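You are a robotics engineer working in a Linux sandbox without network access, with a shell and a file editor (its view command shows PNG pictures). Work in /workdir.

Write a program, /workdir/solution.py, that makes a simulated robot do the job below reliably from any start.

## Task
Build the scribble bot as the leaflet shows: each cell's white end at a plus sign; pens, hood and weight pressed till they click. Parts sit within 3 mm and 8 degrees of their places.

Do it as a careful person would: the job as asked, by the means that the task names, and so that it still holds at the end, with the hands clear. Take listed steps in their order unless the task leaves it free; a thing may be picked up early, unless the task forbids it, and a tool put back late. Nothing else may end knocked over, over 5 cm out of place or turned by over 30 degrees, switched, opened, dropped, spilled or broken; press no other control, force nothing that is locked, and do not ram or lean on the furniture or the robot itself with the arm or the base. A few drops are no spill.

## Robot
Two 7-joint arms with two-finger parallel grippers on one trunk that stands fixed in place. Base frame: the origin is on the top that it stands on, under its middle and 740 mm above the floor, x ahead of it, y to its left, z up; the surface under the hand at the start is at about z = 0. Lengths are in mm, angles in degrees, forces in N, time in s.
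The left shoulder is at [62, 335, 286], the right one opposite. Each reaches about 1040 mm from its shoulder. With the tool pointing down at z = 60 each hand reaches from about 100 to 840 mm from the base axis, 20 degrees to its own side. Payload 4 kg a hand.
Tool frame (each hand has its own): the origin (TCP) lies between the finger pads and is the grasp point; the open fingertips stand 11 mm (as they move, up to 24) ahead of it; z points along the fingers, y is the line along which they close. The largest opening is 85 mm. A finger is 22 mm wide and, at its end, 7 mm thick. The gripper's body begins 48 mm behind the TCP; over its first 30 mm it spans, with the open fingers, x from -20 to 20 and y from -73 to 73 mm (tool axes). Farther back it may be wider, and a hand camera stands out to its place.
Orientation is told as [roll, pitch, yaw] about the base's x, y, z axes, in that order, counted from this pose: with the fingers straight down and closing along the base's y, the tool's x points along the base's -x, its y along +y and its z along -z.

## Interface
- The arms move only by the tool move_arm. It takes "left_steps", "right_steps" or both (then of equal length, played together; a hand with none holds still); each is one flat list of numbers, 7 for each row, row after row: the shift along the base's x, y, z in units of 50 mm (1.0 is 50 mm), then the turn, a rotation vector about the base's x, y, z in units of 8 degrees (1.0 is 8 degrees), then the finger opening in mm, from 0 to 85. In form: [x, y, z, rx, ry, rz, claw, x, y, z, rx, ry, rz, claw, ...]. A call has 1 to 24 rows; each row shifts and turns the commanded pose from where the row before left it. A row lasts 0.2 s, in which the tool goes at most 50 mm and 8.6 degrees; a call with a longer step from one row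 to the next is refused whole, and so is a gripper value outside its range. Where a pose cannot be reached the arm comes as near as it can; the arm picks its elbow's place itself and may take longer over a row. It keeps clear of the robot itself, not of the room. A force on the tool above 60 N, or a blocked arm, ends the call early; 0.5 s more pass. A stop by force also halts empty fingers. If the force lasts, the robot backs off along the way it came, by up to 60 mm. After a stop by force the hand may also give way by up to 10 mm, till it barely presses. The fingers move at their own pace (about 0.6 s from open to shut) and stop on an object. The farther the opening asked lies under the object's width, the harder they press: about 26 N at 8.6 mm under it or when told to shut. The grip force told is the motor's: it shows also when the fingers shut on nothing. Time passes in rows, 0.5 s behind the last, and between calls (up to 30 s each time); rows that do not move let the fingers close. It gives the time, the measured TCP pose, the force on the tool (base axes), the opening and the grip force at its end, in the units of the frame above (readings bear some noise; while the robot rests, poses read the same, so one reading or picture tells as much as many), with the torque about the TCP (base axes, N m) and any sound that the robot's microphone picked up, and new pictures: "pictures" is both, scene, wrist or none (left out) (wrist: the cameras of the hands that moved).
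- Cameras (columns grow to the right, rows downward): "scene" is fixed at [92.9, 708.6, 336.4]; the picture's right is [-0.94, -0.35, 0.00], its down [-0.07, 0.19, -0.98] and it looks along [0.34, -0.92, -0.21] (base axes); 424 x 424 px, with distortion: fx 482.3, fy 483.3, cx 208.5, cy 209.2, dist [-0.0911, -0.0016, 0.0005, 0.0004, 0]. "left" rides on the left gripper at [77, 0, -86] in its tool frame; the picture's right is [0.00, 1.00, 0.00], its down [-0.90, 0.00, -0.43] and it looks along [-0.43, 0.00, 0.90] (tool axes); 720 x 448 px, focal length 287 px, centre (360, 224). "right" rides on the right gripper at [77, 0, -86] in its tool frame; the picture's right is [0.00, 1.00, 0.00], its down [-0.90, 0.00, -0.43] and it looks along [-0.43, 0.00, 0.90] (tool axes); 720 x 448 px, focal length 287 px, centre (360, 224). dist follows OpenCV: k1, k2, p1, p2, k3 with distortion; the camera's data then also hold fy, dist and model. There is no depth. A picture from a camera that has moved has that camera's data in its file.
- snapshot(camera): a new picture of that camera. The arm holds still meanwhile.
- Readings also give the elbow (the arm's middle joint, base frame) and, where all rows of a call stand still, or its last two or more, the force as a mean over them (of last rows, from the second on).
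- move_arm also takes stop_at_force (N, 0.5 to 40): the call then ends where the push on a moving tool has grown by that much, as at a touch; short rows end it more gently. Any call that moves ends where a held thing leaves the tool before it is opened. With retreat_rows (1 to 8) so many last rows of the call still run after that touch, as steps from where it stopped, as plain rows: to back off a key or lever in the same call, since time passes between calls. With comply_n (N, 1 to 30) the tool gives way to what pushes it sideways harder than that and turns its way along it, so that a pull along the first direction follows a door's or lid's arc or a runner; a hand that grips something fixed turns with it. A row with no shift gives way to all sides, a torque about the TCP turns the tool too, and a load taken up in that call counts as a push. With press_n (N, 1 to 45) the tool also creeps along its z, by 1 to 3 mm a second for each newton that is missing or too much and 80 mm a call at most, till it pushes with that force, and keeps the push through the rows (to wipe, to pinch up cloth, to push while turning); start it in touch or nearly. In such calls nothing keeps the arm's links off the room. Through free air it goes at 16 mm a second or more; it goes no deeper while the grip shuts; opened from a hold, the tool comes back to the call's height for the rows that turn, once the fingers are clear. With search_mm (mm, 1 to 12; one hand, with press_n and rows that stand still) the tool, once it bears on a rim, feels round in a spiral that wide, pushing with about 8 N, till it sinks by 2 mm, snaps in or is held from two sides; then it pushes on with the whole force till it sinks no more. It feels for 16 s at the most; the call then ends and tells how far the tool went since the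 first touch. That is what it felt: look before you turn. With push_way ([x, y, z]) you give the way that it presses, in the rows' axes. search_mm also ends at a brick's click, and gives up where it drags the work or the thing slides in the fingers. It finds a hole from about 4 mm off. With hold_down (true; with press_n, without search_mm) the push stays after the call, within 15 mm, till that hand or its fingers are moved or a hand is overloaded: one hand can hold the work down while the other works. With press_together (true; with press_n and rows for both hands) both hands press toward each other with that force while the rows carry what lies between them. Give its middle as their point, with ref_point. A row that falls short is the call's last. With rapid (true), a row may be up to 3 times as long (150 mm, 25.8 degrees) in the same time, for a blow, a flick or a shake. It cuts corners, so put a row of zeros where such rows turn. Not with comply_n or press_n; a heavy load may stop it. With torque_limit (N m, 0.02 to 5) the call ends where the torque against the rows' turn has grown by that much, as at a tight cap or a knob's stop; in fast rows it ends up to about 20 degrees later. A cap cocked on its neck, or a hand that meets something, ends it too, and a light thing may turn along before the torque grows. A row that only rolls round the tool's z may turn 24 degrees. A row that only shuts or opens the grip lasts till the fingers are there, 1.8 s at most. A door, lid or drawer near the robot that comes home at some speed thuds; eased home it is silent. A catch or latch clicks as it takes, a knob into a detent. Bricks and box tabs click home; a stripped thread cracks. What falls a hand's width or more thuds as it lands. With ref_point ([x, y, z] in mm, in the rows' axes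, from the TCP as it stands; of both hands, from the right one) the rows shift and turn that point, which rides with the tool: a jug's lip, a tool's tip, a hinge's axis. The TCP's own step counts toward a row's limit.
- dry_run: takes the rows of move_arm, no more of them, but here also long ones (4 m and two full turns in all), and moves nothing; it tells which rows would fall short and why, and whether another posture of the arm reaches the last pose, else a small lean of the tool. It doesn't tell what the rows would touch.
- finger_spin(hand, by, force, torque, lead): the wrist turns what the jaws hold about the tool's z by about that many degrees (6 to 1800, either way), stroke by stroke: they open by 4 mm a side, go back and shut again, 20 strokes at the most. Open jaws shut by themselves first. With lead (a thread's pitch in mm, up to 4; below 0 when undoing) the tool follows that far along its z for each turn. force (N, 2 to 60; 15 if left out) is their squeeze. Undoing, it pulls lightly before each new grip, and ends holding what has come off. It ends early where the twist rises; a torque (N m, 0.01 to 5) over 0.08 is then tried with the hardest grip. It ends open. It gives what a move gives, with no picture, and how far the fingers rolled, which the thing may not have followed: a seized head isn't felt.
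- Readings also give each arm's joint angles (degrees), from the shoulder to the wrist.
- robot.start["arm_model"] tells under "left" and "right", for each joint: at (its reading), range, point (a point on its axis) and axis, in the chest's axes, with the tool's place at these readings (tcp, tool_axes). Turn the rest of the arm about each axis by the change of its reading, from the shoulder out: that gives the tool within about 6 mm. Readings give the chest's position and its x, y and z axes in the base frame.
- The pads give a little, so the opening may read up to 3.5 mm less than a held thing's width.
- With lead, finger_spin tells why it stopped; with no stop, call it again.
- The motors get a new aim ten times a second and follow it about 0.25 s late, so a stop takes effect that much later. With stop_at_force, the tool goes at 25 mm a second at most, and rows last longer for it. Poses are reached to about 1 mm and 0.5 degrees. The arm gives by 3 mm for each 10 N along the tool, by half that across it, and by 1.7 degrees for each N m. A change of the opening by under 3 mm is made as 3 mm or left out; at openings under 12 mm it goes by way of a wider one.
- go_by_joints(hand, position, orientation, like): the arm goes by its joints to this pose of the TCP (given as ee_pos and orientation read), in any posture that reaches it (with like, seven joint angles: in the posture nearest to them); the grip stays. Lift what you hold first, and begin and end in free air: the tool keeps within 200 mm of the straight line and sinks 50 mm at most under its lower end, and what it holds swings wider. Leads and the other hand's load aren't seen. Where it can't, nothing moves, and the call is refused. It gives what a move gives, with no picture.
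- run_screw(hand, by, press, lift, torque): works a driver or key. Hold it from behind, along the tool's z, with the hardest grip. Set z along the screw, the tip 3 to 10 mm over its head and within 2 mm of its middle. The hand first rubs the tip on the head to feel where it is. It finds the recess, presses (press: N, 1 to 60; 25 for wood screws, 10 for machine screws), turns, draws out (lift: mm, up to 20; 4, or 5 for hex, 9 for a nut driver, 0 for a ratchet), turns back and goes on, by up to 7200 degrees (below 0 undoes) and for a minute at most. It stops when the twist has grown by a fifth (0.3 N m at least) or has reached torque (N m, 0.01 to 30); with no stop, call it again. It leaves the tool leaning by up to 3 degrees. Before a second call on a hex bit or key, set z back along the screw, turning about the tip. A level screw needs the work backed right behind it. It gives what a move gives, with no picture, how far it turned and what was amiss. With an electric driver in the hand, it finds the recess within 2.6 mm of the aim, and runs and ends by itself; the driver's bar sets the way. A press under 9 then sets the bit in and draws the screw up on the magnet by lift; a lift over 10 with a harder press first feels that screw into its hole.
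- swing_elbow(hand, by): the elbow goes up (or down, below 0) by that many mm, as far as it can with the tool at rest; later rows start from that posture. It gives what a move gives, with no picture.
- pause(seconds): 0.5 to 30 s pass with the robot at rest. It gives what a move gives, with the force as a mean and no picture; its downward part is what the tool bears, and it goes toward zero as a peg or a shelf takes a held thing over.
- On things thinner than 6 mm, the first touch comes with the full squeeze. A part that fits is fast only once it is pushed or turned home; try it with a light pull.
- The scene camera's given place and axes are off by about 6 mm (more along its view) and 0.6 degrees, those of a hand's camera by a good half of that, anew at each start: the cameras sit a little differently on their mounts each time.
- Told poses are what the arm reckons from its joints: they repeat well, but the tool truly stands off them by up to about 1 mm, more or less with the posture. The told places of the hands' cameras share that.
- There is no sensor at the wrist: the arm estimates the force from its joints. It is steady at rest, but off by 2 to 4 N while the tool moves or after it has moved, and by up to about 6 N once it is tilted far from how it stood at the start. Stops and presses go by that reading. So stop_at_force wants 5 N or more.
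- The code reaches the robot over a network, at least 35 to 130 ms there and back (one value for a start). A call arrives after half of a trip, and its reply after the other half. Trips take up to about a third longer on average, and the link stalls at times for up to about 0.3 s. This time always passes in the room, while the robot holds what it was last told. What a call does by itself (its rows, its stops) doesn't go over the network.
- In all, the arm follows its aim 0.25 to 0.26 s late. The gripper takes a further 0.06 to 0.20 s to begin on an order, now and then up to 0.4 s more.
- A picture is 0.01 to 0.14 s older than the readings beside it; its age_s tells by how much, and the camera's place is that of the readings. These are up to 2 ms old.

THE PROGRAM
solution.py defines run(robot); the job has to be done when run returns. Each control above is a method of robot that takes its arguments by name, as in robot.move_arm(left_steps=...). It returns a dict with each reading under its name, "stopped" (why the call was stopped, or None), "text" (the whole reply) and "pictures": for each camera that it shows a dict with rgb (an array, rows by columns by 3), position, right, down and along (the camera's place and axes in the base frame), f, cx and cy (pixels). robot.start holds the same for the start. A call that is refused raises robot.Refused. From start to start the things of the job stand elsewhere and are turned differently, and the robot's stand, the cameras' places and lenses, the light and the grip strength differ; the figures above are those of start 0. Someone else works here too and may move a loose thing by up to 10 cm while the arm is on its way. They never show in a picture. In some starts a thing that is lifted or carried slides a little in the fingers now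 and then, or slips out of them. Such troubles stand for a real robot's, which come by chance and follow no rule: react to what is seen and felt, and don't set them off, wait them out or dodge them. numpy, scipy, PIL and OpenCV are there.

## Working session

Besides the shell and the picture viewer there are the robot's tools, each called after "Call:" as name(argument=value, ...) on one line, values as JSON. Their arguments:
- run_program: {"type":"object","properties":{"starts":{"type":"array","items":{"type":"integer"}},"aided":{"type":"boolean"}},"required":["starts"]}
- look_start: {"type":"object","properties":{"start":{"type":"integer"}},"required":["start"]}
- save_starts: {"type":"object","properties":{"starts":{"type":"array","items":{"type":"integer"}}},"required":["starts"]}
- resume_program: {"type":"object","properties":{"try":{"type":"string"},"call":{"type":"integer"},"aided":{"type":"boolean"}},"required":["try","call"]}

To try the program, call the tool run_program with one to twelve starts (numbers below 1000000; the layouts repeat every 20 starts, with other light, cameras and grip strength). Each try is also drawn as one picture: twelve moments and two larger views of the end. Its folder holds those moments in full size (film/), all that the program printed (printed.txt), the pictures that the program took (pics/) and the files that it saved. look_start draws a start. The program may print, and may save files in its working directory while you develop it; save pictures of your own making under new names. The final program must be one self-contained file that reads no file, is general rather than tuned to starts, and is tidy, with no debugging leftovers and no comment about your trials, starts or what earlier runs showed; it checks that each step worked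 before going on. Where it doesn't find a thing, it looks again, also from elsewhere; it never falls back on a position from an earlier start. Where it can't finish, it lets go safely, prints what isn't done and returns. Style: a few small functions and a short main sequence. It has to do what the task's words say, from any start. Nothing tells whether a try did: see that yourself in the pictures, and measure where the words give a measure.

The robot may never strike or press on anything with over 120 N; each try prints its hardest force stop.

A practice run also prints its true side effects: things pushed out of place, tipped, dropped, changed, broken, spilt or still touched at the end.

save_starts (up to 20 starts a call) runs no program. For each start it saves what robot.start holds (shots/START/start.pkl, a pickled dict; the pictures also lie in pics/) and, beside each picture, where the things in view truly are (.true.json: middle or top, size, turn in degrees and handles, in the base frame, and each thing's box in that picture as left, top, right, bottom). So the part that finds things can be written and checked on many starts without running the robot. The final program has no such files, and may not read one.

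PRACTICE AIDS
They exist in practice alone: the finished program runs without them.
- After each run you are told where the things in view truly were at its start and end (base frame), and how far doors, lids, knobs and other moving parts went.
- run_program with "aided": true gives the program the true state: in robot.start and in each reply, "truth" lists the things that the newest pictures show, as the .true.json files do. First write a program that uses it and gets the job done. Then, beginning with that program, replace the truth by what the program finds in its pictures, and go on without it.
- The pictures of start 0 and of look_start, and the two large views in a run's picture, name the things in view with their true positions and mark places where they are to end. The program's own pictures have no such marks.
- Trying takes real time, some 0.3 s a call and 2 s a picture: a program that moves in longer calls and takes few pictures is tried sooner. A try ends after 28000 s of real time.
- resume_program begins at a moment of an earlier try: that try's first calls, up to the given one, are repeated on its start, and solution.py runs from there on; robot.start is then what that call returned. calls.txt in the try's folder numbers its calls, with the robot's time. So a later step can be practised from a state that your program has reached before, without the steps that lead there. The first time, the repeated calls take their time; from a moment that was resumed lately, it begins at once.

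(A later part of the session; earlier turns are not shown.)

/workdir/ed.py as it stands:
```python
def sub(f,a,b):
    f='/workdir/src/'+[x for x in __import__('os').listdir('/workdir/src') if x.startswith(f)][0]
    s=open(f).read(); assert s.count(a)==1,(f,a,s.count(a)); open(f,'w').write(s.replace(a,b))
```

```bash
cd /workdir && ls && cat build.sh && grep -n "15, -15" -n src/*.py && grep -n "EXILE\|TIGHT" src/z_debug.py | head
```

```text
build.sh
cal0.pkl
cases.pkl
collect.py
crops.py
dev0.py
ds.py
ed.py
geo.py
held.pkl
inh.py
lg.sh
mo.py
mont.py
o1.txt
o2.txt
out.txt
ov.py
pics
pr.sh
probe.py
res7.pkl
runs
seat.pkl
shots
solution.py
solution_026.py
solution_027.py
solution_032.py
src
src_032
src_ctx3
src_ctx4
src_ctx6a
src_ctx7
src_old_hand.py
start0
t1.py
t10.py
t11.py
t12.py
t13.py
t14.py
t15.py
t16.py
t17.py
t18.py
t19.py
t2.py
t20.py
t21.py
t22.py
t23.py
t24.py
t25.py
t26.py
t27.py
t28.py
t29.py
t3.py
t30.py
t31.py
t32.py
t33.py
t34.py
t35.py
t36.py
t37.py
t38.py
t38b.py
t39.py
t4.py
t40.py
t41.py
t42.py
t43.py
t44.py
t45.py
t46.py
t47.py
t48.py
t49.py
t5.py
t50.py
t51.py
t52.py
t6.py
t7.py
t8.py
t9.py
tab.py
v
#!/bin/bash
# build.sh [final]
cd /workdir; if [ "$1" = final ]; then cat src/[a-y]_*.py > solution.py; else cat src/[a-z]_*.py > solution.py; fi
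python3 -c "import ast;ast.parse(open('solution.py').read())" && wc -l solution.py
src/g_plan.py:118:    for roll, lean, aside, yaw in product((0, 15, -15, 30, -30), (0, 20, -20), (0, 7, -7), range(0, 360, 90)):
111:    if TIGHT and g.part.name in TIGHT and not n.get(id(g.part)):
125:TIGHT = ('cell', 'red pen')
143:EXILE = ('weight', 'motor')
148:    if part.name in EXILE and not getattr(b, 'ex' + part.name, 0):
164:            _log('EXILED', part, b.board.inverse()(part.pose.p), _tr(part, part.pose)); _D['ev'].append('EX' + part.name[0] + str(np.round(b.board.inverse()(part.pose.p)[:2])))
```

```bash
cd /workdir && cat src/g_plan.py
```

```text
# ---------------------------------------------------------------- planning grips

Goal = namedtuple('Goal', 'cost pose is_seat')
Push = namedtuple('Push', 'hand first last')  # the tool's poses at its two ends
WIDE, NARROW = 9, 4.5  # how much wider than a part the open fingers stand


class Grip:
    """A part in a hand, or as it will be held."""

    def __init__(self, hand, part, hold, held, play):
        self.hand, self.part, self.hold, self.play = hand, part, hold, play
        self.held = held  # the part's pose in the tool frame

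    def tool(self, pose):
        """The tool pose that brings the part to a pose. A lying roller is rolled so that the tool is over it."""
        if self.part.round and abs(pose.axis[2]) < 0.5:
            pose = pose.spun(twist(pose.R @ self.held.R[2], -UP, pose.axis))
        return pose @ self.held.inverse()

    def firm(self):
        return abs(self.hand.width - self.hold.width) < 4.5

    def pose(self):
        return self.hand.pose @ self.held


def tool_at(point, hold, R, relief):
    """The cost, tool pose and play of a hold. In a tight place the fingers open less, or sit off its point."""
    best = np.inf, None, None
    for play, aside in product((WIDE, NARROW), (0, -3, 3, -5, 5, -7, 7)):
        extra = aside ** 2 / 2 + 6 * (WIDE - play)
        if extra < best[0]:
            tool = Pose(point + R @ [aside, 0, hold.depth - fingertips(hold.width)], R)
            cost, tool = relief.cleared(tool, gripper(hold.width + play), max(0, hold.depth - 1.5))
            best = min(best, (cost + extra, tool, play), key=itemgetter(0))
    return best


def grips(bench, part, pose, relief, leans=range(-45, 46, 15)):
    """The ways to take a part at a pose, each with its cost."""
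    for hold in part.holds:
        along = pose.R @ unit(np.array(hold.line or UP))
        for yaw, lean in product(heading(along) * (abs(along[2]) < 0.9) + np.arange(0, 360, 15), leans):
            R = pointing_down(UP, yaw, lean).R
            line = along * (along @ R[:, 1]) if hold.line else R[:, 1] - along * (along @ R[:, 1])
            if angle(line, R[:, 1]) < 8:
                cost, tool, play = tool_at(pose(hold.point), hold, swing(R[:, 1], line) @ R, relief)
                cost += 0.4 * abs(lean) + 30 * part.holds.index(hold)
                for hand in bench.hands:
                    if tool and part.missed(tool) < 2 and hand.reaches(tool):
                        effort = bench.effort(hand, tool.p) / 2 + 70 * part.missed(tool)
                        yield cost + effort, Grip(hand, part, hold, tool.inverse() @ pose, play)


def seat_goals(bench, part):
    seat = bench.deck @ part.seat
    spins = range(0, 360, 15) if part.round and seat.axis[2] > 0.5 else [0]
    return [Goal(0, seat.spun(spin), True) for spin in spins]


def board_goals(bench, part, relief):
    """Poses on free spots of the board. They cost what it takes to go on from there to the seat."""
    points = table_grid(bench.board, (-90, 90), (-280, 280), GROUNDS[1])
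    room = relief.room(points)
    for place, tilt, yaw in product(peaks(room * (room > 30), points, 8, 55), part.rests, range(0, 360, 30)):
        R = turn(UP * yaw) @ turn([tilt, 0, 0])
        pose = Pose(place + UP * lowest(part.shape, R), R)
        if yaw == 0 or tilt or not part.round:
            onward = min((cost + 3 * angle(grip.tool(part.seat).axis, -UP)
                          for cost, grip in grips(bench, part, pose, relief, (-45, 0, 45))), default=np.inf)
        yield Goal(onward - relief.room(place) / 4, pose, False)


def best_plan(ways, goals, relief, attempt):
    """The cheapest grip and goal that go together, or None. Later attempts vary the choice."""
    chance, options = np.random.default_rng(attempt), []
    for (cost, grip), goal in product(ways, goals):
        tool = grip.tool(goal.pose)
        tilt = angle(tool.axis, -UP)
        if tilt < (grip.part.lean if goal.is_seat else 50) and abs(tool.R[2, 1]) < 0.2:
            cost += goal.cost + (2 if goal.is_seat else 0.5) * tilt + 4 * attempt * chance.random()
            options.append((cost, grip, goal, tool))
    least, best = np.inf, None
    for cost, grip, goal, tool in sorted(options, key=itemgetter(0)):
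        if cost < least:
            play, lift = (2, 1.5) if goal.is_seat else (WIDE, 12)
            extra, raised = relief.cleared(tool, gripper(grip.hold.width + play), lift)
            if cost + extra < least and grip.hand.reaches(tool):
                least, best = cost + extra, (grip, goal._replace(pose=raised @ grip.held))
    return best


def plan(bench, part, attempt, grip=None, to_seat=True):
    """A grip, unless the part is held already, and a goal: its seat if that can be, else a spot on the board."""
    relief = bench.relief(part)
    ways = [(0, grip)] if grip else list(grips(bench, part, part.pose, relief))
    direct = [way for way in ways if to_seat and way[1].hold is part.holds[0]]
    return (best_plan(direct, seat_goals(bench, part), relief, attempt)
            or best_plan(ways, board_goals(bench, part, relief), relief, attempt) or (grip, None))


def courses(bench, part, relief, length):
    """Free ways of a length from a part: what a grip at their end costs, and a frame at its foot with x ahead."""
    along = heading(part.pose.axis if part.round else part.pose.R[:, 0])
    foot = part.pose.p[2] - lowest(part.shape, part.pose.R)
    for yaw in np.r_[along, along + 180, heading(bench.board.R[:, 0]) + np.arange(0, 360, 15)]:
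        course = level(*part.pose.p[:2], foot + 3, yaw)
        if relief.gaps(np.linspace(course.p, course([length, 0, 0])))[0] > 0:
            ways = list(grips(bench, part, part.pose.moved(course.R[:, 0] * length), relief, (0, -15, 15)))
            if ways:
                yield min(cost for cost, _ in ways), course


def pushes(bench, part, relief, course, length):
    """The ways to push a part along a course with the shut fingers, each with its cost."""
    way, points = course.R[:, 0], course.inverse()(part.pose(skin(part.shape)))
    for roll, lean, aside, yaw in product((0, 15, -15, 30, -30), (0, 20, -20), (0, 7, -7), range(0, 360, 90)):
        behind = points[abs(points[:, 1] - aside) < 13, 0].min() - 14
        tip = course @ pointing_down([behind, aside, 0], yaw) @ Pose(0 * UP, turn([roll, lean, 0]))
        tool, lift = tip.moved(-tip.axis * fingertips(0)), np.ptp(points[:, 2]) / 2
        hands = [hand for hand in bench.hands if hand.reaches(tool) and hand.reaches(tool.moved(way * length))]
        if hands and relief.cleared(tool, gripper(0), lift)[0] < np.inf:
            swept = np.vstack([gripper(0) + tip.R.T @ way * s for s in range(0, length + 6, 5)])
            cost, first = relief.cleared(tool, swept, lift)
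            for hand in hands if cost < np.inf else ():
                effort = bench.effort(hand, first.p) / 2 + np.hypot(roll, lean) / 2 + 2 * abs(aside)
                yield cost + effort, Push(hand, first, first.moved(way * (length + 5)))


def plan_push(bench, part, attempt):
    """The cheapest push that takes a part out of a corner, or None. Later attempts vary the choice."""
    relief, chance, options = bench.relief(part), np.random.default_rng(attempt), []
    for length in (40, 80, 130, 200, 280, 360):
        for onward, course in courses(bench, part, relief, length):
            extra = (onward + length) / 2 + 10 * attempt * chance.random()
            options += [(cost + extra, push) for cost, push in pushes(bench, part, relief, course, length)]
        if options and length > 40:
            return min(options, key=itemgetter(0))[1]
```

```bash
cd /workdir && python3 - <<'E'
from ed import sub
sub('g',"""    for roll, lean, aside, yaw in product((0, 15, -15, 30, -30), (0, 20, -20), (0, 7, -7), range(0, 360, 90)):
""","""    rolls = 0, 15, -15, 22, -22, 30, -30
    for roll, lean, aside, yaw in product(rolls, (0, 20, -20), (0, 7, -7), range(0, 360, 90)):
""")
E
sed -i "s/^TIGHT = .*/TIGHT = ()/; s/^EXILE = .*/EXILE = ()/" src/z_debug.py
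./build.sh; cat t45.py | head -60; time timeout 500 python3 t45.py
```

```text
1450 solution.py
from t12 import *
b=world(17); b.leaflet=level(454.7,-50.4); p=b.parts[-1]
for q in b.parts[:-1]: q.pose=b.deck@q.seat; q.seated=True
p0=p.pose
for x,y,R in [(256,-239,p0.R),(256,-230,turn(UP*172)@turn([180,0,0])),(242,-238,turn(UP*9)@turn([90,0,0])),(266,-245,p0.R),(236,-229,p0.R),(290,-260,p0.R)]:
    p.pose=Pose(b.board([x,y,lowest(p.shape,R)]),R); t=time.time(); rel=b.relief(p)
    n=len(list(grips(b,p,p.pose,rel))); r=plan_push(b,p,0)
    print(x,y,'grips',n,r and (r[0].side,b.board.inverse()(r[1].p),r[1].axis,r[1].R[:,0],r[2].p-r[1].p,rel.gaps(r[1](gripper(0)))),'%.1fs'%(time.time()-t),flush=True)
256 -239 grips 0 ('right', array([ 280.67, -249.03,   28.67]), array([-0.1 ,  0.36, -0.93]), array([-0.97, -0.26, -0.  ]), array([-82.1, -22. ,   0. ]), array([   3.6 ,    3.6 , -101.53, -108.62])) 5.0s
256 -230 grips 0 ('right', array([ 285.55, -246.07,   26.28]), array([ 0.  ,  0.37, -0.93]), array([-1.,  0., -0.]), array([-45.,   0.,   0.]), array([   1.2 ,    1.2 , -100.57, -133.51])) 5.2s
242 -238 grips 0 ('right', array([ 273.14, -247.07,   26.28]), array([-0.  ,  0.37, -0.93]), array([ 1., -0., -0.]), array([-45.,   0.,   0.]), array([   1.2 ,    1.2 ,    1.2 , -109.33])) 5.5s
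266 -245 grips 0 ('right', array([ 290.26, -247.89,   26.28]), array([-0.1 ,  0.36, -0.93]), array([-0.97, -0.26, -0.  ]), array([-82.1, -22. ,   0. ]), array([   1.2 , -116.36, -123.22, -145.87])) 4.5s
236 -229 grips 0 ('right', array([ 256.83, -245.07,   26.28]), array([-0.  ,  0.37, -0.93]), array([ 1., -0., -0.]), array([-45.,   0.,   0.]), array([  1.2 ,   1.2 , -76.08, -83.62])) 5.5s
290 -260 grips 0 ('right', array([ 313.54, -260.18,   26.89]), array([-0.07,  0.25, -0.97]), array([-0.97, -0.26, -0.  ]), array([-82.1, -22. ,   0. ]), array([   1.69,    1.69, -873.33, -897.48])) 3.4s
real	0m29.585s
user	0m29.344s
sys	0m0.138s
```

```bash
cd /workdir && ./build.sh final && cp solution.py solution_040.py && rm -rf src_040 && cp -r src src_040 && grep -n "_log\|_D\[\|truth\|EXILE\|open(" solution.py; awk 'length>120' solution.py | wc -l; python3 -m pyflakes solution.py 2>&1 | head
```

```text
1284 solution.py
0
python3.13: No module named pyflakes
```

Call:
run_program(starts=[517,531,500,501,502,503,504,505,506,507,508,509])

```text
start 517: the program ran to its end; ended at 1318 s after 692 calls; force stops 0; side effects: none; picture: runs/040_start517/film.png
truly, at the start (base frame, mm): round cell middle [196.0, 214.0, 19.0], turned 111.0 degrees; round cell middle [187.0, 131.0, 19.0], turned 178.0 degrees; shaker motor middle [382.0, 53.0, 41.0], turned 42.0 degrees; red felt pen middle [335.0, 215.0, 57.0], turned -90.0 degrees; blue felt pen middle [335.0, 160.0, 57.0], turned -90.0 degrees; green felt pen middle [335.0, 105.0, 57.0], turned -90.0 degrees; motor hood middle [185.0, -222.0, 29.0], turned 18.0 degrees; wobble weight middle [446.0, -297.0, 7.0], turned 93.0 degrees; bot leaflet middle [550.0, -50.0, 133.0], turned -90.0 degrees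; bot deck middle [280.0, -57.0, 71.0], turned -90.0 degrees; blue project board middle [280.0, -50.0, 31.0], turned -90.0 degrees; green club t-shirt middle [569.0, 360.0, 35.0], its own corners (two of the hem, then the upper outer ends) [[488.0, 365.0, 2.0], [564.0, 383.0, 1.0], [585.0, 262.0, 1.0], [508.0, 433.0, 3.0]], the middle of its top edge [660.0, 308.0, 2.0], 17% lying open; blue club t-shirt middle [570.0, -462.0, 37.0], its own corners (two of the hem, then the upper outer ends) [[583.0, -529.0, 2.0], [552.0, -485.0, 2.0], [561.0, -352.0, 1.0], [634.0, -476.0, 5.0]], the middle of its top edge [577.0, -425.0, 56.0], 17% lying open
truly, at the end (base frame, mm): round cell middle [265.0, -17.0, 69.0], turned -90.0 degrees; round cell middle [296.0, -17.0, 69.0], turned 90.0 degrees; shaker motor middle [280.0, -71.0, 91.0], turned -131.0 degrees; red felt pen middle [232.0, -2.0, 59.0], turned 60.0 degrees; blue felt pen middle [328.0, -2.0, 59.0], turned 89.0 degrees; green felt pen middle [281.0, -112.0, 59.0], turned 29.0 degrees; motor hood middle [281.0, -72.0, 93.0], turned 119.0 degrees; wobble weight middle [281.0, -81.0, 118.0], turned -89.0 degrees; bot deck middle [280.0, -57.0, 71.0], turned -90.0 degrees; green club t-shirt middle [569.0, 360.0, 35.0], its own corners (two of the hem, then the upper outer ends) [[488.0, 365.0, 2.0], [564.0, 383.0, 1.0], [585.0, 262.0, 1.0], [508.0, 433.0, 3.0]], the middle of its top edge [660.0, 308.0, 2.0], 17% lying open; blue project board middle [280.0, -50.0, 31.0], turned -90.0 degrees; bot leaflet middle [550.0, -50.0, 133.0], turned -90.0 degrees
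The scribble bot is built.

start 531: the program ran to its end; ended at 1308 s after 731 calls; force stops 0; side effects: none; picture: runs/040_start531/film.png
truly, at the start (base frame, mm): round cell middle [229.0, 169.0, 19.0], turned 39.0 degrees; round cell middle [202.0, 68.0, 19.0], turned 58.0 degrees; shaker motor middle [511.0, -176.0, 14.0], turned 101.0 degrees; red felt pen middle [385.0, 265.0, 57.0], turned -90.0 degrees; blue felt pen middle [385.0, 210.0, 57.0], turned -90.0 degrees; green felt pen middle [385.0, 155.0, 57.0], turned -90.0 degrees; motor hood middle [213.0, -31.0, 29.0], turned 133.0 degrees; wobble weight middle [457.0, -253.0, 18.0], turned -32.0 degrees; bot deck middle [330.0, -7.0, 71.0], turned -90.0 degrees; bot leaflet middle [607.0, 61.0, 133.0], turned -87.0 degrees; blue project board middle [330.0, 0.0, 31.0], turned -90.0 degrees; green club t-shirt middle [619.0, 410.0, 35.0], its own corners (two of the hem, then the upper outer ends) [[538.0, 415.0, 2.0], [614.0, 433.0, 1.0], [635.0, 312.0, 1.0], [558.0, 483.0, 3.0]], the middle of its top edge [711.0, 358.0, 2.0], 17% lying open
truly, at the end (base frame, mm): round cell middle [346.0, 32.0, 69.0], turned 90.0 degrees; round cell middle [314.0, 32.0, 69.0], turned -90.0 degrees; shaker motor middle [331.0, -22.0, 91.0], turned -23.0 degrees; red felt pen middle [282.0, 48.0, 59.0], turned 17.0 degrees; blue felt pen middle [378.0, 48.0, 59.0], turned -120.0 degrees; green felt pen middle [330.0, -62.0, 59.0], turned 135.0 degrees; motor hood middle [330.0, -22.0, 93.0], turned -18.0 degrees; wobble weight middle [331.0, -31.0, 118.0], turned -88.0 degrees; bot deck middle [330.0, -7.0, 71.0], turned -90.0 degrees; blue project board middle [330.0, 0.0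, 31.0], turned -90.0 degrees; green club t-shirt middle [619.0, 410.0, 35.0], its own corners (two of the hem, then the upper outer ends) [[538.0, 415.0, 2.0], [614.0, 433.0, 1.0], [635.0, 312.0, 1.0], [558.0, 483.0, 3.0]], the middle of its top edge [711.0, 358.0, 2.0], 17% lying open; bot leaflet middle [607.0, 61.0, 133.0], turned -87.0 degrees
The scribble bot is built.

start 500: the program ran to its end; ended at 1107 s after 648 calls; force stops 0; side effects: none; picture: runs/040_start500/film.png
truly, at the start (base frame, mm): round cell middle [300.0, 177.0, 19.0], turned 159.0 degrees; round cell middle [261.0, 22.0, 19.0], turned -129.0 degrees; shaker motor middle [405.0, -245.0, 41.0], turned -164.0 degrees; red felt pen middle [385.0, 215.0, 57.0], turned -90.0 degrees; blue felt pen middle [385.0, 160.0, 57.0], turned -90.0 degrees; green felt pen middle [385.0, 105.0, 57.0], turned -90.0 degrees; motor hood middle [380.0, -348.0, 29.0], turned 31.0 degrees; wobble weight middle [255.0, -282.0, 18.0], turned 150.0 degrees; bot deck middle [330.0, -57.0, 71.0], turned -90.0 degrees; bot leaflet middle [595.0, -71.0, 133.0], turned -90.0 degrees; blue project board middle [330.0, -50.0, 31.0], turned -90.0 degrees; blue club t-shirt middle [620.0, -462.0, 37.0], its own corners (two of the hem, then the upper outer ends) [[633.0, -529.0, 2.0], [602.0, -485.0, 2.0], [611.0, -352.0, 1.0], [684.0, -476.0, 5.0]], the middle of its top edge [627.0, -425.0, 56.0], 17% lying open; green club t-shirt middle [619.0, 360.0, 35.0], its own corners (two of the hem, then the upper outer ends) [[538.0, 365.0, 2.0], [614.0, 383.0, 1.0], [635.0, 262.0, 1.0], [558.0, 433.0, 3.0]], the middle of its top edge [710.0, 308.0, 2.0], 17% lying open
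truly, at the end (base frame, mm): round cell middle [346.0, -18.0, 69.0], turned 90.0 degrees; round cell middle [314.0, -19.0, 69.0], turned -90.0 degrees; red felt pen middle [282.0, -2.0, 59.0], turned -90.0 degrees; blue felt pen middle [378.0, -2.0, 59.0], turned 91.0 degrees; green felt pen middle [331.0, -112.0, 59.0], turned -30.0 degrees; motor hood middle [331.0, -72.0, 93.0], turned 82.0 degrees; wobble weight middle [330.0, -81.0, 118.0], turned -95.0 degrees; bot deck middle [330.0, -57.0, 71.0], turned -90.0 degrees; blue project board middle [330.0, -50.0, 31.0], turned -90.0 degrees; green club t-shirt middle [619.0, 360.0, 35.0], its own corners (two of the hem, then the upper outer ends) [[538.0, 365.0, 2.0], [614.0, 383.0, 1.0], [635.0, 262.0, 1.0], [558.0, 433.0, 3.0]], the middle of its top edge [710.0, 308.0, 2.0], 17% lying open; bot leaflet middle [595.0, -71.0, 133.0], turned -90.0 degrees
The scribble bot is built.

start 501: the program ran to its end; ended at 1014 s after 590 calls; force stops 0; side effects: none; picture: runs/040_start501/film.png
truly, at the start (base frame, mm): round cell middle [304.0, 255.0, 20.0], turned 168.0 degrees; round cell middle [263.0, 121.0, 19.0], turned 175.0 degrees; shaker motor middle [320.0, 151.0, 41.0], turned -25.0 degrees; red felt pen middle [385.0, 265.0, 57.0], turned -90.0 degrees; blue felt pen middle [385.0, 210.0, 57.0], turned -90.0 degrees; green felt pen middle [385.0, 155.0, 57.0], turned -90.0 degrees; motor hood middle [415.0, -298.0, 29.0], turned -144.0 degrees; wobble weight middle [216.0, -24.0, 18.0], turned -2.0 degrees; bot deck middle [330.0, -7.0, 71.0], turned -90.0 degrees; green club t-shirt middle [619.0, 410.0, 35.0], its own corners (two of the hem, then the upper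 outer ends) [[538.0, 415.0, 2.0], [614.0, 433.0, 1.0], [635.0, 312.0, 1.0], [558.0, 483.0, 3.0]], the middle of its top edge [710.0, 358.0, 2.0], 17% lying open; blue project board middle [330.0, 0.0, 31.0], turned -90.0 degrees; bot leaflet middle [595.0, -7.0, 133.0], turned -89.0 degrees
truly, at the end (base frame, mm): round cell middle [314.0, 31.0, 69.0], turned -90.0 degrees; round cell middle [346.0, 31.0, 69.0], turned 90.0 degrees; red felt pen middle [282.0, 48.0, 59.0], turned 89.0 degrees; blue felt pen middle [378.0, 48.0, 59.0], turned -61.0 degrees; green felt pen middle [330.0, -62.0, 59.0], turned 30.0 degrees; motor hood middle [330.0, -22.0, 93.0], turned 48.0 degrees; wobble weight middle [330.0, -32.0, 118.0], turned -91.0 degrees; bot deck middle [330.0, -7.0, 71.0], turned -90.0 degrees; blue project board middle [330.0, 0.0, 31.0], turned -90.0 degrees; blue club t-shirt middle [620.0, -412.0, 37.0], its own corners (two of the hem, then the upper outer ends) [[632.0, -479.0, 2.0], [602.0, -435.0, 2.0], [611.0, -302.0, 1.0], [684.0, -426.0, 5.0]], the middle of its top edge [627.0, -375.0, 56.0], 17% lying open; bot leaflet middle [595.0, -7.0, 133.0], turned -89.0 degrees
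The scribble bot is built.

start 502: the program ran to its end; ended at 1256 s after 741 calls; force stops 0; side effects: none; picture: runs/040_start502/film.png
truly, at the start (base frame, mm): round cell middle [420.0, 232.0, 19.0], turned -75.0 degrees; round cell middle [231.0, 190.0, 19.0], turned 121.0 degrees; shaker motor middle [466.0, -119.0, 41.0], turned -151.0 degrees; red felt pen middle [385.0, 265.0, 57.0], turned -90.0 degrees; blue felt pen middle [385.0, 210.0, 57.0], turned -90.0 degrees; green felt pen middle [385.0, 155.0, 57.0], turned -90.0 degrees; motor hood middle [456.0, -267.0, 29.0], turned -68.0 degrees; wobble weight middle [204.0, -33.0, 18.0], turned 44.0 degrees; bot deck middle [330.0, -7.0, 71.0], turned -90.0 degrees; bot leaflet middle [607.0, -4.0, 133.0], turned -93.0 degrees; blue project board middle [330.0, 0.0, 31.0], turned -90.0 degrees; green club t-shirt middle [619.0, 410.0, 35.0], its own corners (two of the hem, then the upper outer ends) [[538.0, 415.0, 2.0], [614.0, 433.0, 1.0], [635.0, 312.0, 1.0], [558.0, 483.0, 3.0]], the middle of its top edge [710.0, 358.0, 2.0], 17% lying open
truly, at the end (base frame, mm): round cell middle [313.0, 32.0, 69.0], turned -90.0 degrees; round cell middle [346.0, 32.0, 69.0], turned 90.0 degrees; shaker motor middle [330.0, -22.0, 91.0], turned -37.0 degrees; red felt pen middle [282.0, 48.0, 59.0], turned -150.0 degrees; blue felt pen middle [378.0, 48.0, 59.0], turned 14.0 degrees; green felt pen middle [330.0, -62.0, 59.0], turned -135.0 degrees; motor hood middle [330.0, -22.0, 93.0], turned -47.0 degrees; wobble weight middle [330.0, -32.0, 118.0], turned -90.0 degrees; bot deck middle [330.0, -7.0, 71.0], turned -90.0 degrees; blue project board middle [330.0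, 0.0, 31.0], turned -90.0 degrees; blue club t-shirt middle [620.0, -412.0, 37.0], its own corners (two of the hem, then the upper outer ends) [[632.0, -479.0, 2.0], [602.0, -435.0, 2.0], [611.0, -302.0, 1.0], [684.0, -426.0, 5.0]], the middle of its top edge [627.0, -375.0, 56.0], 17% lying open; bot leaflet middle [607.0, -4.0, 133.0], turned -93.0 degrees
The scribble bot is built.

start 503: the program ran to its end; ended at 1212 s after 683 calls; force stops 0; side effects: none; picture: runs/040_start503/film.png
truly, at the start (base frame, mm): round cell middle [319.0, 324.0, 19.0], turned -116.0 degrees; round cell middle [257.0, 178.0, 19.0], turned -148.0 degrees; shaker motor middle [437.0, 59.0, 41.0], turned 121.0 degrees; red felt pen middle [385.0, 365.0, 57.0], turned -90.0 degrees; blue felt pen middle [385.0, 310.0, 57.0], turned -90.0 degrees; green felt pen middle [385.0, 255.0, 57.0], turned -90.0 degrees; motor hood middle [264.0, -4.0, 29.0], turned -169.0 degrees; wobble weight middle [292.0, -144.0, 18.0], turned 174.0 degrees; bot deck middle [330.0, 93.0, 71.0], turned -90.0 degrees; green club t-shirt middle [619.0, 510.0, 35.0], its own corners (two of the hem, then the upper outer ends) [[538.0, 515.0, 2.0], [614.0, 533.0, 1.0], [635.0, 412.0, 1.0], [558.0, 583.0, 3.0]], the middle of its top edge [710.0, 458.0, 2.0], 17% lying open; blue project board middle [330.0, 100.0, 31.0], turned -90.0 degrees; bot leaflet middle [602.0, 134.0, 133.0], turned -91.0 degrees
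truly, at the end (base frame, mm): round cell middle [315.0, 132.0, 69.0], turned -90.0 degrees; round cell middle [347.0, 133.0, 69.0], turned 91.0 degrees; shaker motor middle [330.0, 78.0, 91.0], turned 71.0 degrees; red felt pen middle [282.0, 148.0, 59.0], turned -76.0 degrees; blue felt pen middle [378.0, 148.0, 59.0], turned 180.0 degrees; green felt pen middle [331.0, 38.0, 59.0], turned 120.0 degrees; motor hood middle [330.0, 78.0, 93.0], turned -78.0 degrees; wobble weight middle [331.0, 69.0, 118.0], turned -88.0 degrees; bot deck middle [330.0, 93.0, 71.0], turned -90.0 degrees; blue project board middle [330.0, 100.0, 31.0], turned -90.0 degrees; blue club t-shirt middle [620.0, -312.0, 37.0], its own corners (two of the hem, then the upper outer ends) [[632.0, -379.0, 2.0], [602.0, -335.0, 2.0], [610.0, -202.0, 1.0], [683.0, -326.0, 5.0]], the middle of its top edge [627.0, -275.0, 56.0], 17% lying open; bot leaflet middle [602.0, 134.0, 133.0], turned -91.0 degrees
The scribble bot is built.

start 504: the program ran to its end; ended at 1391 s after 748 calls; force stops 0; side effects: none; picture: runs/040_start504/film.png
truly, at the start (base frame, mm): round cell middle [275.0, 255.0, 19.0], turned -90.0 degrees; round cell middle [197.0, 237.0, 19.0], turned 118.0 degrees; shaker motor middle [349.0, -143.0, 41.0], turned -80.0 degrees; red felt pen middle [385.0, 265.0, 57.0], turned -90.0 degrees; blue felt pen middle [385.0, 210.0, 57.0], turned -90.0 degrees; green felt pen middle [385.0, 155.0, 57.0], turned -90.0 degrees; motor hood middle [291.0, -260.0, 29.0], turned 76.0 degrees; wobble weight middle [247.0, 27.0, 18.0], turned -94.0 degrees; bot deck middle [330.0, -7.0, 71.0], turned -90.0 degrees; bot leaflet middle [600.0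, 0.0, 133.0], turned -90.0 degrees; blue project board middle [330.0, 0.0, 31.0], turned -90.0 degrees; green club t-shirt middle [619.0, 410.0, 35.0], its own corners (two of the hem, then the upper outer ends) [[538.0, 415.0, 2.0], [614.0, 433.0, 1.0], [635.0, 312.0, 1.0], [558.0, 483.0, 3.0]], the middle of its top edge [710.0, 358.0, 2.0], 17% lying open
truly, at the end (base frame, mm): round cell middle [346.0, 32.0, 69.0], turned 90.0 degrees; round cell middle [314.0, 32.0, 69.0], turned -90.0 degrees; shaker motor middle [331.0, -22.0, 91.0], turned -1.0 degrees; red felt pen middle [282.0, 47.0, 59.0], turned 71.0 degrees; blue felt pen middle [378.0, 48.0, 59.0], turned 32.0 degrees; green felt pen middle [331.0, -62.0, 59.0], turned -13.0 degrees; motor hood middle [331.0, -22.0, 93.0], turned 76.0 degrees; wobble weight middle [331.0, -32.0, 118.0], turned -90.0 degrees; bot deck middle [331.0, -7.0, 71.0], turned -89.0 degrees; blue project board middle [330.0, 0.0, 31.0], turned -90.0 degrees; blue club t-shirt middle [620.0, -412.0, 37.0], its own corners (two of the hem, then the upper outer ends) [[632.0, -479.0, 2.0], [602.0, -435.0, 2.0], [611.0, -302.0, 1.0], [684.0, -426.0, 5.0]], the middle of its top edge [627.0, -375.0, 56.0], 17% lying open; bot leaflet middle [600.0, 0.0, 133.0], turned -90.0 degrees
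The motor slipped from the fingers.
The scribble bot is built.

start 505: the program ran to its end; ended at 55 s after 29 calls; force stops 0; side effects: none; picture: runs/040_start505/film.png
truly, at the start (base frame, mm): round cell middle [153.0, 282.0, 19.0], turned -74.0 degrees; round cell middle [151.0, 182.0, 19.0], turned 24.0 degrees; shaker motor middle [395.0, 84.0, 41.0], turned -68.0 degrees; red felt pen middle [335.0, 315.0, 57.0], turned -90.0 degrees; blue felt pen middle [335.0, 260.0, 57.0], turned -90.0 degrees; green felt pen middle [335.0, 205.0, 57.0], turned -90.0 degrees; motor hood middle [418.0, -214.0, 29.0], turned 45.0 degrees; wobble weight middle [224.0, -43.0, 18.0], turned 31.0 degrees; bot deck middle [280.0, 43.0, 71.0], turned -90.0 degrees; bot leaflet middle [557.0, 64.0, 133.0], turned -93.0 degrees; green club t-shirt middle [569.0, 460.0, 35.0], its own corners (two of the hem, then the upper outer ends) [[488.0, 465.0, 2.0], [564.0, 483.0, 1.0], [585.0, 362.0, 1.0], [508.0, 533.0, 3.0]], the middle of its top edge [660.0, 408.0, 2.0], 17% lying open; blue project board middle [280.0, 50.0, 31.0], turned -90.0 degrees
truly, at the end (base frame, mm): round cell middle [153.0, 282.0, 19.0], turned -74.0 degrees; round cell middle [151.0, 182.0, 19.0], turned 24.0 degrees; shaker motor middle [395.0, 84.0, 41.0], turned -68.0 degrees; red felt pen middle [335.0, 315.0, 57.0], turned -90.0 degrees; blue felt pen middle [335.0, 260.0, 57.0], turned -90.0 degrees; green felt pen middle [335.0, 205.0, 57.0], turned -90.0 degrees; motor hood middle [418.0, -214.0, 29.0], turned 45.0 degrees; wobble weight middle [224.0, -43.0, 18.0], turned 31.0 degrees; bot deck middle [280.0, 43.0, 71.0], turned -90.0 degrees; blue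 project board middle [280.0, 50.0, 31.0], turned -90.0 degrees; blue club t-shirt middle [570.0, -362.0, 37.0], its own corners (two of the hem, then the upper outer ends) [[582.0, -429.0, 2.0], [552.0, -385.0, 2.0], [561.0, -252.0, 1.0], [633.0, -376.0, 5.0]], the middle of its top edge [577.0, -325.0, 56.0], 17% lying open; bot leaflet middle [557.0, 64.0, 133.0], turned -93.0 degrees
Stopped: the left camera could not be calibrated.
Not done: cell, cell, motor, hood, green pen, blue pen, red pen, weight

start 506: the program ran to its end; ended at 1132 s after 642 calls; force stops 0; side effects: none; picture: runs/040_start506/film.png
truly, at the start (base frame, mm): round cell middle [225.0, 305.0, 19.0], turned -90.0 degrees; round cell middle [202.0, 231.0, 19.0], turned -79.0 degrees; shaker motor middle [281.0, 166.0, 41.0], turned -22.0 degrees; red felt pen middle [335.0, 315.0, 57.0], turned -90.0 degrees; blue felt pen middle [335.0, 260.0, 57.0], turned -90.0 degrees; green felt pen middle [335.0, 205.0, 57.0], turned -90.0 degrees; motor hood middle [200.0, 42.0, 29.0], turned -129.0 degrees; wobble weight middle [310.0, -183.0, 18.0], turned 131.0 degrees; bot deck middle [280.0, 43.0, 71.0], turned -90.0 degrees; bot leaflet middle [562.0, 133.0, 133.0], turned -90.0 degrees; blue project board middle [280.0, 50.0, 31.0], turned -90.0 degrees; green club t-shirt middle [569.0, 460.0, 35.0], its own corners (two of the hem, then the upper outer ends) [[488.0, 465.0, 2.0], [564.0, 483.0, 1.0], [585.0, 362.0, 1.0], [508.0, 533.0, 3.0]], the middle of its top edge [660.0, 408.0, 2.0], 17% lying open
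truly, at the end (base frame, mm): round cell middle [297.0, 83.0, 69.0], turned 90.0 degrees; round cell middle [264.0, 83.0, 69.0], turned -91.0 degrees; shaker motor middle [280.0, 29.0, 91.0], turned 132.0 degrees; red felt pen middle [232.0, 99.0, 59.0], turned 120.0 degrees; blue felt pen middle [328.0, 98.0, 59.0], turned -120.0 degrees; green felt pen middle [280.0, -12.0, 59.0], turned 0.0 degrees; motor hood middle [280.0, 28.0, 93.0], turned -129.0 degrees; wobble weight middle [280.0, 20.0, 118.0], turned -90.0 degrees; bot deck middle [280.0, 43.0, 71.0], turned -90.0 degrees; green club t-shirt middle [569.0, 460.0, 35.0], its own corners (two of the hem, then the upper outer ends) [[488.0, 465.0, 2.0], [564.0, 483.0, 1.0], [585.0, 362.0, 1.0], [508.0, 533.0, 3.0]], the middle of its top edge [660.0, 408.0, 2.0], 17% lying open; blue project board middle [280.0, 50.0, 31.0], turned -90.0 degrees; bot leaflet middle [562.0, 133.0, 133.0], turned -90.0 degrees
The scribble bot is built.

start 507: the program ran to its end; ended at 1537 s after 829 calls; force stops 0; side effects: none; picture: runs/040_start507/film.png
truly, at the start (base frame, mm): round cell middle [240.0, 317.0, 19.0], turned 131.0 degrees; round cell middle [212.0, 240.0, 19.0], turned -162.0 degrees; shaker motor middle [464.0, -144.0, 41.0], turned 37.0 degrees; red felt pen middle [385.0, 315.0, 57.0], turned -90.0 degrees; blue felt pen middle [385.0, 260.0, 57.0], turned -90.0 degrees; green felt pen middle [385.0, 205.0, 57.0], turned -90.0 degrees; motor hood middle [145.0, -145.0, 20.0], turned -90.0 degrees; wobble weight middle [270.0, -239.0, 18.0], turned -117.0 degrees; bot deck middle [330.0, 43.0, 71.0], turned -90.0 degrees; blue project board middle [330.0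, 50.0, 31.0], turned -90.0 degrees; bot leaflet middle [607.0, 30.0, 133.0], turned -90.0 degrees; green club t-shirt middle [619.0, 460.0, 35.0], its own corners (two of the hem, then the upper outer ends) [[538.0, 465.0, 2.0], [614.0, 483.0, 1.0], [635.0, 362.0, 1.0], [558.0, 533.0, 3.0]], the middle of its top edge [711.0, 408.0, 2.0], 17% lying open
truly, at the end (base frame, mm): round cell middle [314.0, 81.0, 69.0], turned -90.0 degrees; round cell middle [346.0, 81.0, 69.0], turned 90.0 degrees; shaker motor middle [331.0, 27.0, 91.0], turned 88.0 degrees; red felt pen middle [282.0, 98.0, 59.0], turned 121.0 degrees; blue felt pen middle [378.0, 98.0, 59.0], turned -74.0 degrees; green felt pen middle [330.0, -12.0, 59.0], turned -165.0 degrees; motor hood middle [330.0, 28.0, 93.0], turned 109.0 degrees; wobble weight middle [331.0, 18.0, 118.0], turned -89.0 degrees; bot deck middle [330.0, 43.0, 71.0], turned -90.0 degrees; blue project board middle [330.0, 50.0, 31.0], turned -90.0 degrees; blue club t-shirt middle [620.0, -362.0, 37.0], its own corners (two of the hem, then the upper outer ends) [[632.0, -430.0, 2.0], [602.0, -385.0, 2.0], [610.0, -252.0, 1.0], [683.0, -376.0, 5.0]], the middle of its top edge [627.0, -325.0, 56.0], 17% lying open; bot leaflet middle [607.0, 30.0, 133.0], turned -90.0 degrees
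The scribble bot is built.

start 508: the program ran to its end; ended at 1343 s after 732 calls; force stops 0; side effects: none; picture: runs/040_start508/film.png
truly, at the start (base frame, mm): round cell middle [207.0, 240.0, 19.0], turned -14.0 degrees; round cell middle [219.0, 169.0, 19.0], turned 12.0 degrees; shaker motor middle [315.0, -198.0, 41.0], turned -46.0 degrees; red felt pen middle [385.0, 265.0, 57.0], turned -90.0 degrees; blue felt pen middle [385.0, 210.0, 57.0], turned -90.0 degrees; green felt pen middle [385.0, 155.0, 57.0], turned -90.0 degrees; motor hood middle [296.0, -287.0, 29.0], turned -79.0 degrees; wobble weight middle [217.0, -172.0, 18.0], turned -29.0 degrees; bot deck middle [330.0, -7.0, 71.0], turned -90.0 degrees; bot leaflet middle [608.0, 12.0, 133.0], turned -91.0 degrees; blue project board middle [330.0, 0.0, 31.0], turned -90.0 degrees; green club t-shirt middle [619.0, 410.0, 35.0], its own corners (two of the hem, then the upper outer ends) [[538.0, 415.0, 2.0], [614.0, 433.0, 1.0], [635.0, 312.0, 1.0], [558.0, 483.0, 3.0]], the middle of its top edge [710.0, 358.0, 2.0], 17% lying open
truly, at the end (base frame, mm): round cell middle [346.0, 32.0, 69.0], turned 90.0 degrees; round cell middle [314.0, 32.0, 69.0], turned -90.0 degrees; red felt pen middle [282.0, 48.0, 59.0], turned 13.0 degrees; blue felt pen middle [378.0, 48.0, 59.0], turned -147.0 degrees; green felt pen middle [330.0, -62.0, 59.0], turned 134.0 degrees; motor hood middle [330.0, -22.0, 93.0], turned 107.0 degrees; wobble weight middle [330.0, -31.0, 118.0], turned -89.0 degrees; bot deck middle [330.0, -7.0, 71.0], turned -90.0 degrees; blue project board middle [330.0, 0.0, 31.0], turned -90.0 degrees; green club t-shirt middle [619.0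, 410.0, 35.0], its own corners (two of the hem, then the upper outer ends) [[538.0, 415.0, 2.0], [614.0, 433.0, 1.0], [635.0, 312.0, 1.0], [558.0, 483.0, 3.0]], the middle of its top edge [710.0, 358.0, 2.0], 17% lying open; bot leaflet middle [608.0, 12.0, 133.0], turned -91.0 degrees
The weight slipped from the fingers.
The scribble bot is built.

start 509: the program ran to its end; ended at 2156 s after 1166 calls; force stops 0; side effects: none; picture: runs/040_start509/film.png
truly, at the start (base frame, mm): round cell middle [239.0, 251.0, 19.0], turned -64.0 degrees; round cell middle [249.0, 136.0, 19.0], turned -86.0 degrees; shaker motor middle [284.0, -134.0, 41.0], turned -34.0 degrees; red felt pen middle [385.0, 265.0, 57.0], turned -90.0 degrees; blue felt pen middle [385.0, 210.0, 57.0], turned -90.0 degrees; green felt pen middle [385.0, 155.0, 57.0], turned -90.0 degrees; motor hood middle [144.0, -203.0, 20.0], turned 88.0 degrees; wobble weight middle [209.0, -137.0, 18.0], turned 2.0 degrees; bot deck middle [330.0, -7.0, 71.0], turned -90.0 degrees; bot leaflet middle [606.0, -5.0, 133.0], turned -87.0 degrees; blue project board middle [330.0, 0.0, 31.0], turned -90.0 degrees; blue club t-shirt middle [620.0, -412.0, 37.0], its own corners (two of the hem, then the upper outer ends) [[632.0, -479.0, 2.0], [602.0, -435.0, 2.0], [611.0, -302.0, 1.0], [684.0, -426.0, 5.0]], the middle of its top edge [627.0, -375.0, 56.0], 17% lying open
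truly, at the end (base frame, mm): round cell middle [346.0, 32.0, 69.0], turned 90.0 degrees; round cell middle [314.0, 32.0, 69.0], turned -90.0 degrees; red felt pen middle [282.0, 48.0, 59.0], turned 27.0 degrees; blue felt pen middle [378.0, 48.0, 59.0], turned -165.0 degrees; green felt pen middle [330.0, -62.0, 59.0], turned 76.0 degrees; motor hood middle [330.0, -22.0, 93.0], turned -97.0 degrees; wobble weight middle [329.0, -31.0, 118.0], turned -91.0 degrees; bot deck middle [330.0, -7.0, 71.0], turned -90.0 degrees; blue project board middle [330.0, 0.0, 31.0], turned -90.0 degrees; green club t-shirt middle [619.0, 410.0, 35.0], its own corners (two of the hem, then the upper outer ends) [[538.0, 415.0, 2.0], [614.0, 433.0, 1.0], [635.0, 312.0, 1.0], [558.0, 483.0, 3.0]], the middle of its top edge [710.0, 358.0, 2.0], 17% lying open; bot leaflet middle [606.0, -5.0, 133.0], turned -87.0 degrees
The cell slipped from the fingers.
The cell slipped from the fingers.
The red pen slipped from the fingers.
The scribble bot is built.
```

```bash
cd /workdir; ls runs/040_start505 runs/040_start505/pics; cat runs/040_start505/calls.txt | head -40; grep -n "calibrat" src/*.py
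```

```text
runs/040_start505:
calls.txt
film
film.png
pics
printed.txt
solution.py

runs/040_start505/pics:
000_left.json
000_left.png
000_right.json
000_right.png
000_scene.json
000_scene.png
013_left.json
013_left.png
020_left.json
020_left.png
027_left.json
027_left.png
034_left.json
034_left.png
1 1.0 s move_arm
2 6.6 s go_by_joints
3 6.8 s dry_run
4 17.0 s go_by_joints
5 17.2 s dry_run
6 22.7 s go_by_joints
7 22.9 s dry_run
8 24.1 s move_arm
9 25.3 s pause
10 25.4 s snapshot
11 26.7 s move_arm
12 32.0 s go_by_joints
13 32.2 s dry_run
14 33.1 s move_arm
15 34.2 s pause
16 34.4 s snapshot
17 35.3 s move_arm
18 40.6 s go_by_joints
19 40.8 s dry_run
20 42.0 s move_arm
21 43.2 s pause
22 43.3 s snapshot
23 44.6 s move_arm
24 50.0 s go_by_joints
25 50.1 s dry_run
26 51.0 s move_arm
27 52.1 s pause
28 52.3 s snapshot
29 55.2 s move_arm
src/d_fit.py:41:    With a hand, its camera's calibration is adjusted too.
src/e_hand.py:22:    """One arm: its readings, its commanded pose and its camera's calibration."""
src/f_bench.py:141:def calibrate(bench, hand):
src/f_bench.py:156:        raise Trouble(f'the {hand.side} camera could not be calibrated')
src/h_steps.py:218:    """Finds the deck, calibrates the cameras on it and takes stock of the table."""
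src/h_steps.py:220:    views = [view for hand in bench.hands for view in calibrate(bench, hand)]
src/z_debug.py:40:_wrap('calibrate', lambda r, b, h: f'{_f(b.deck)} lens {np.round(h.lens,2).tolist()} tone {np.round(h.board_tone.astype(float),2).tolist()}')
```

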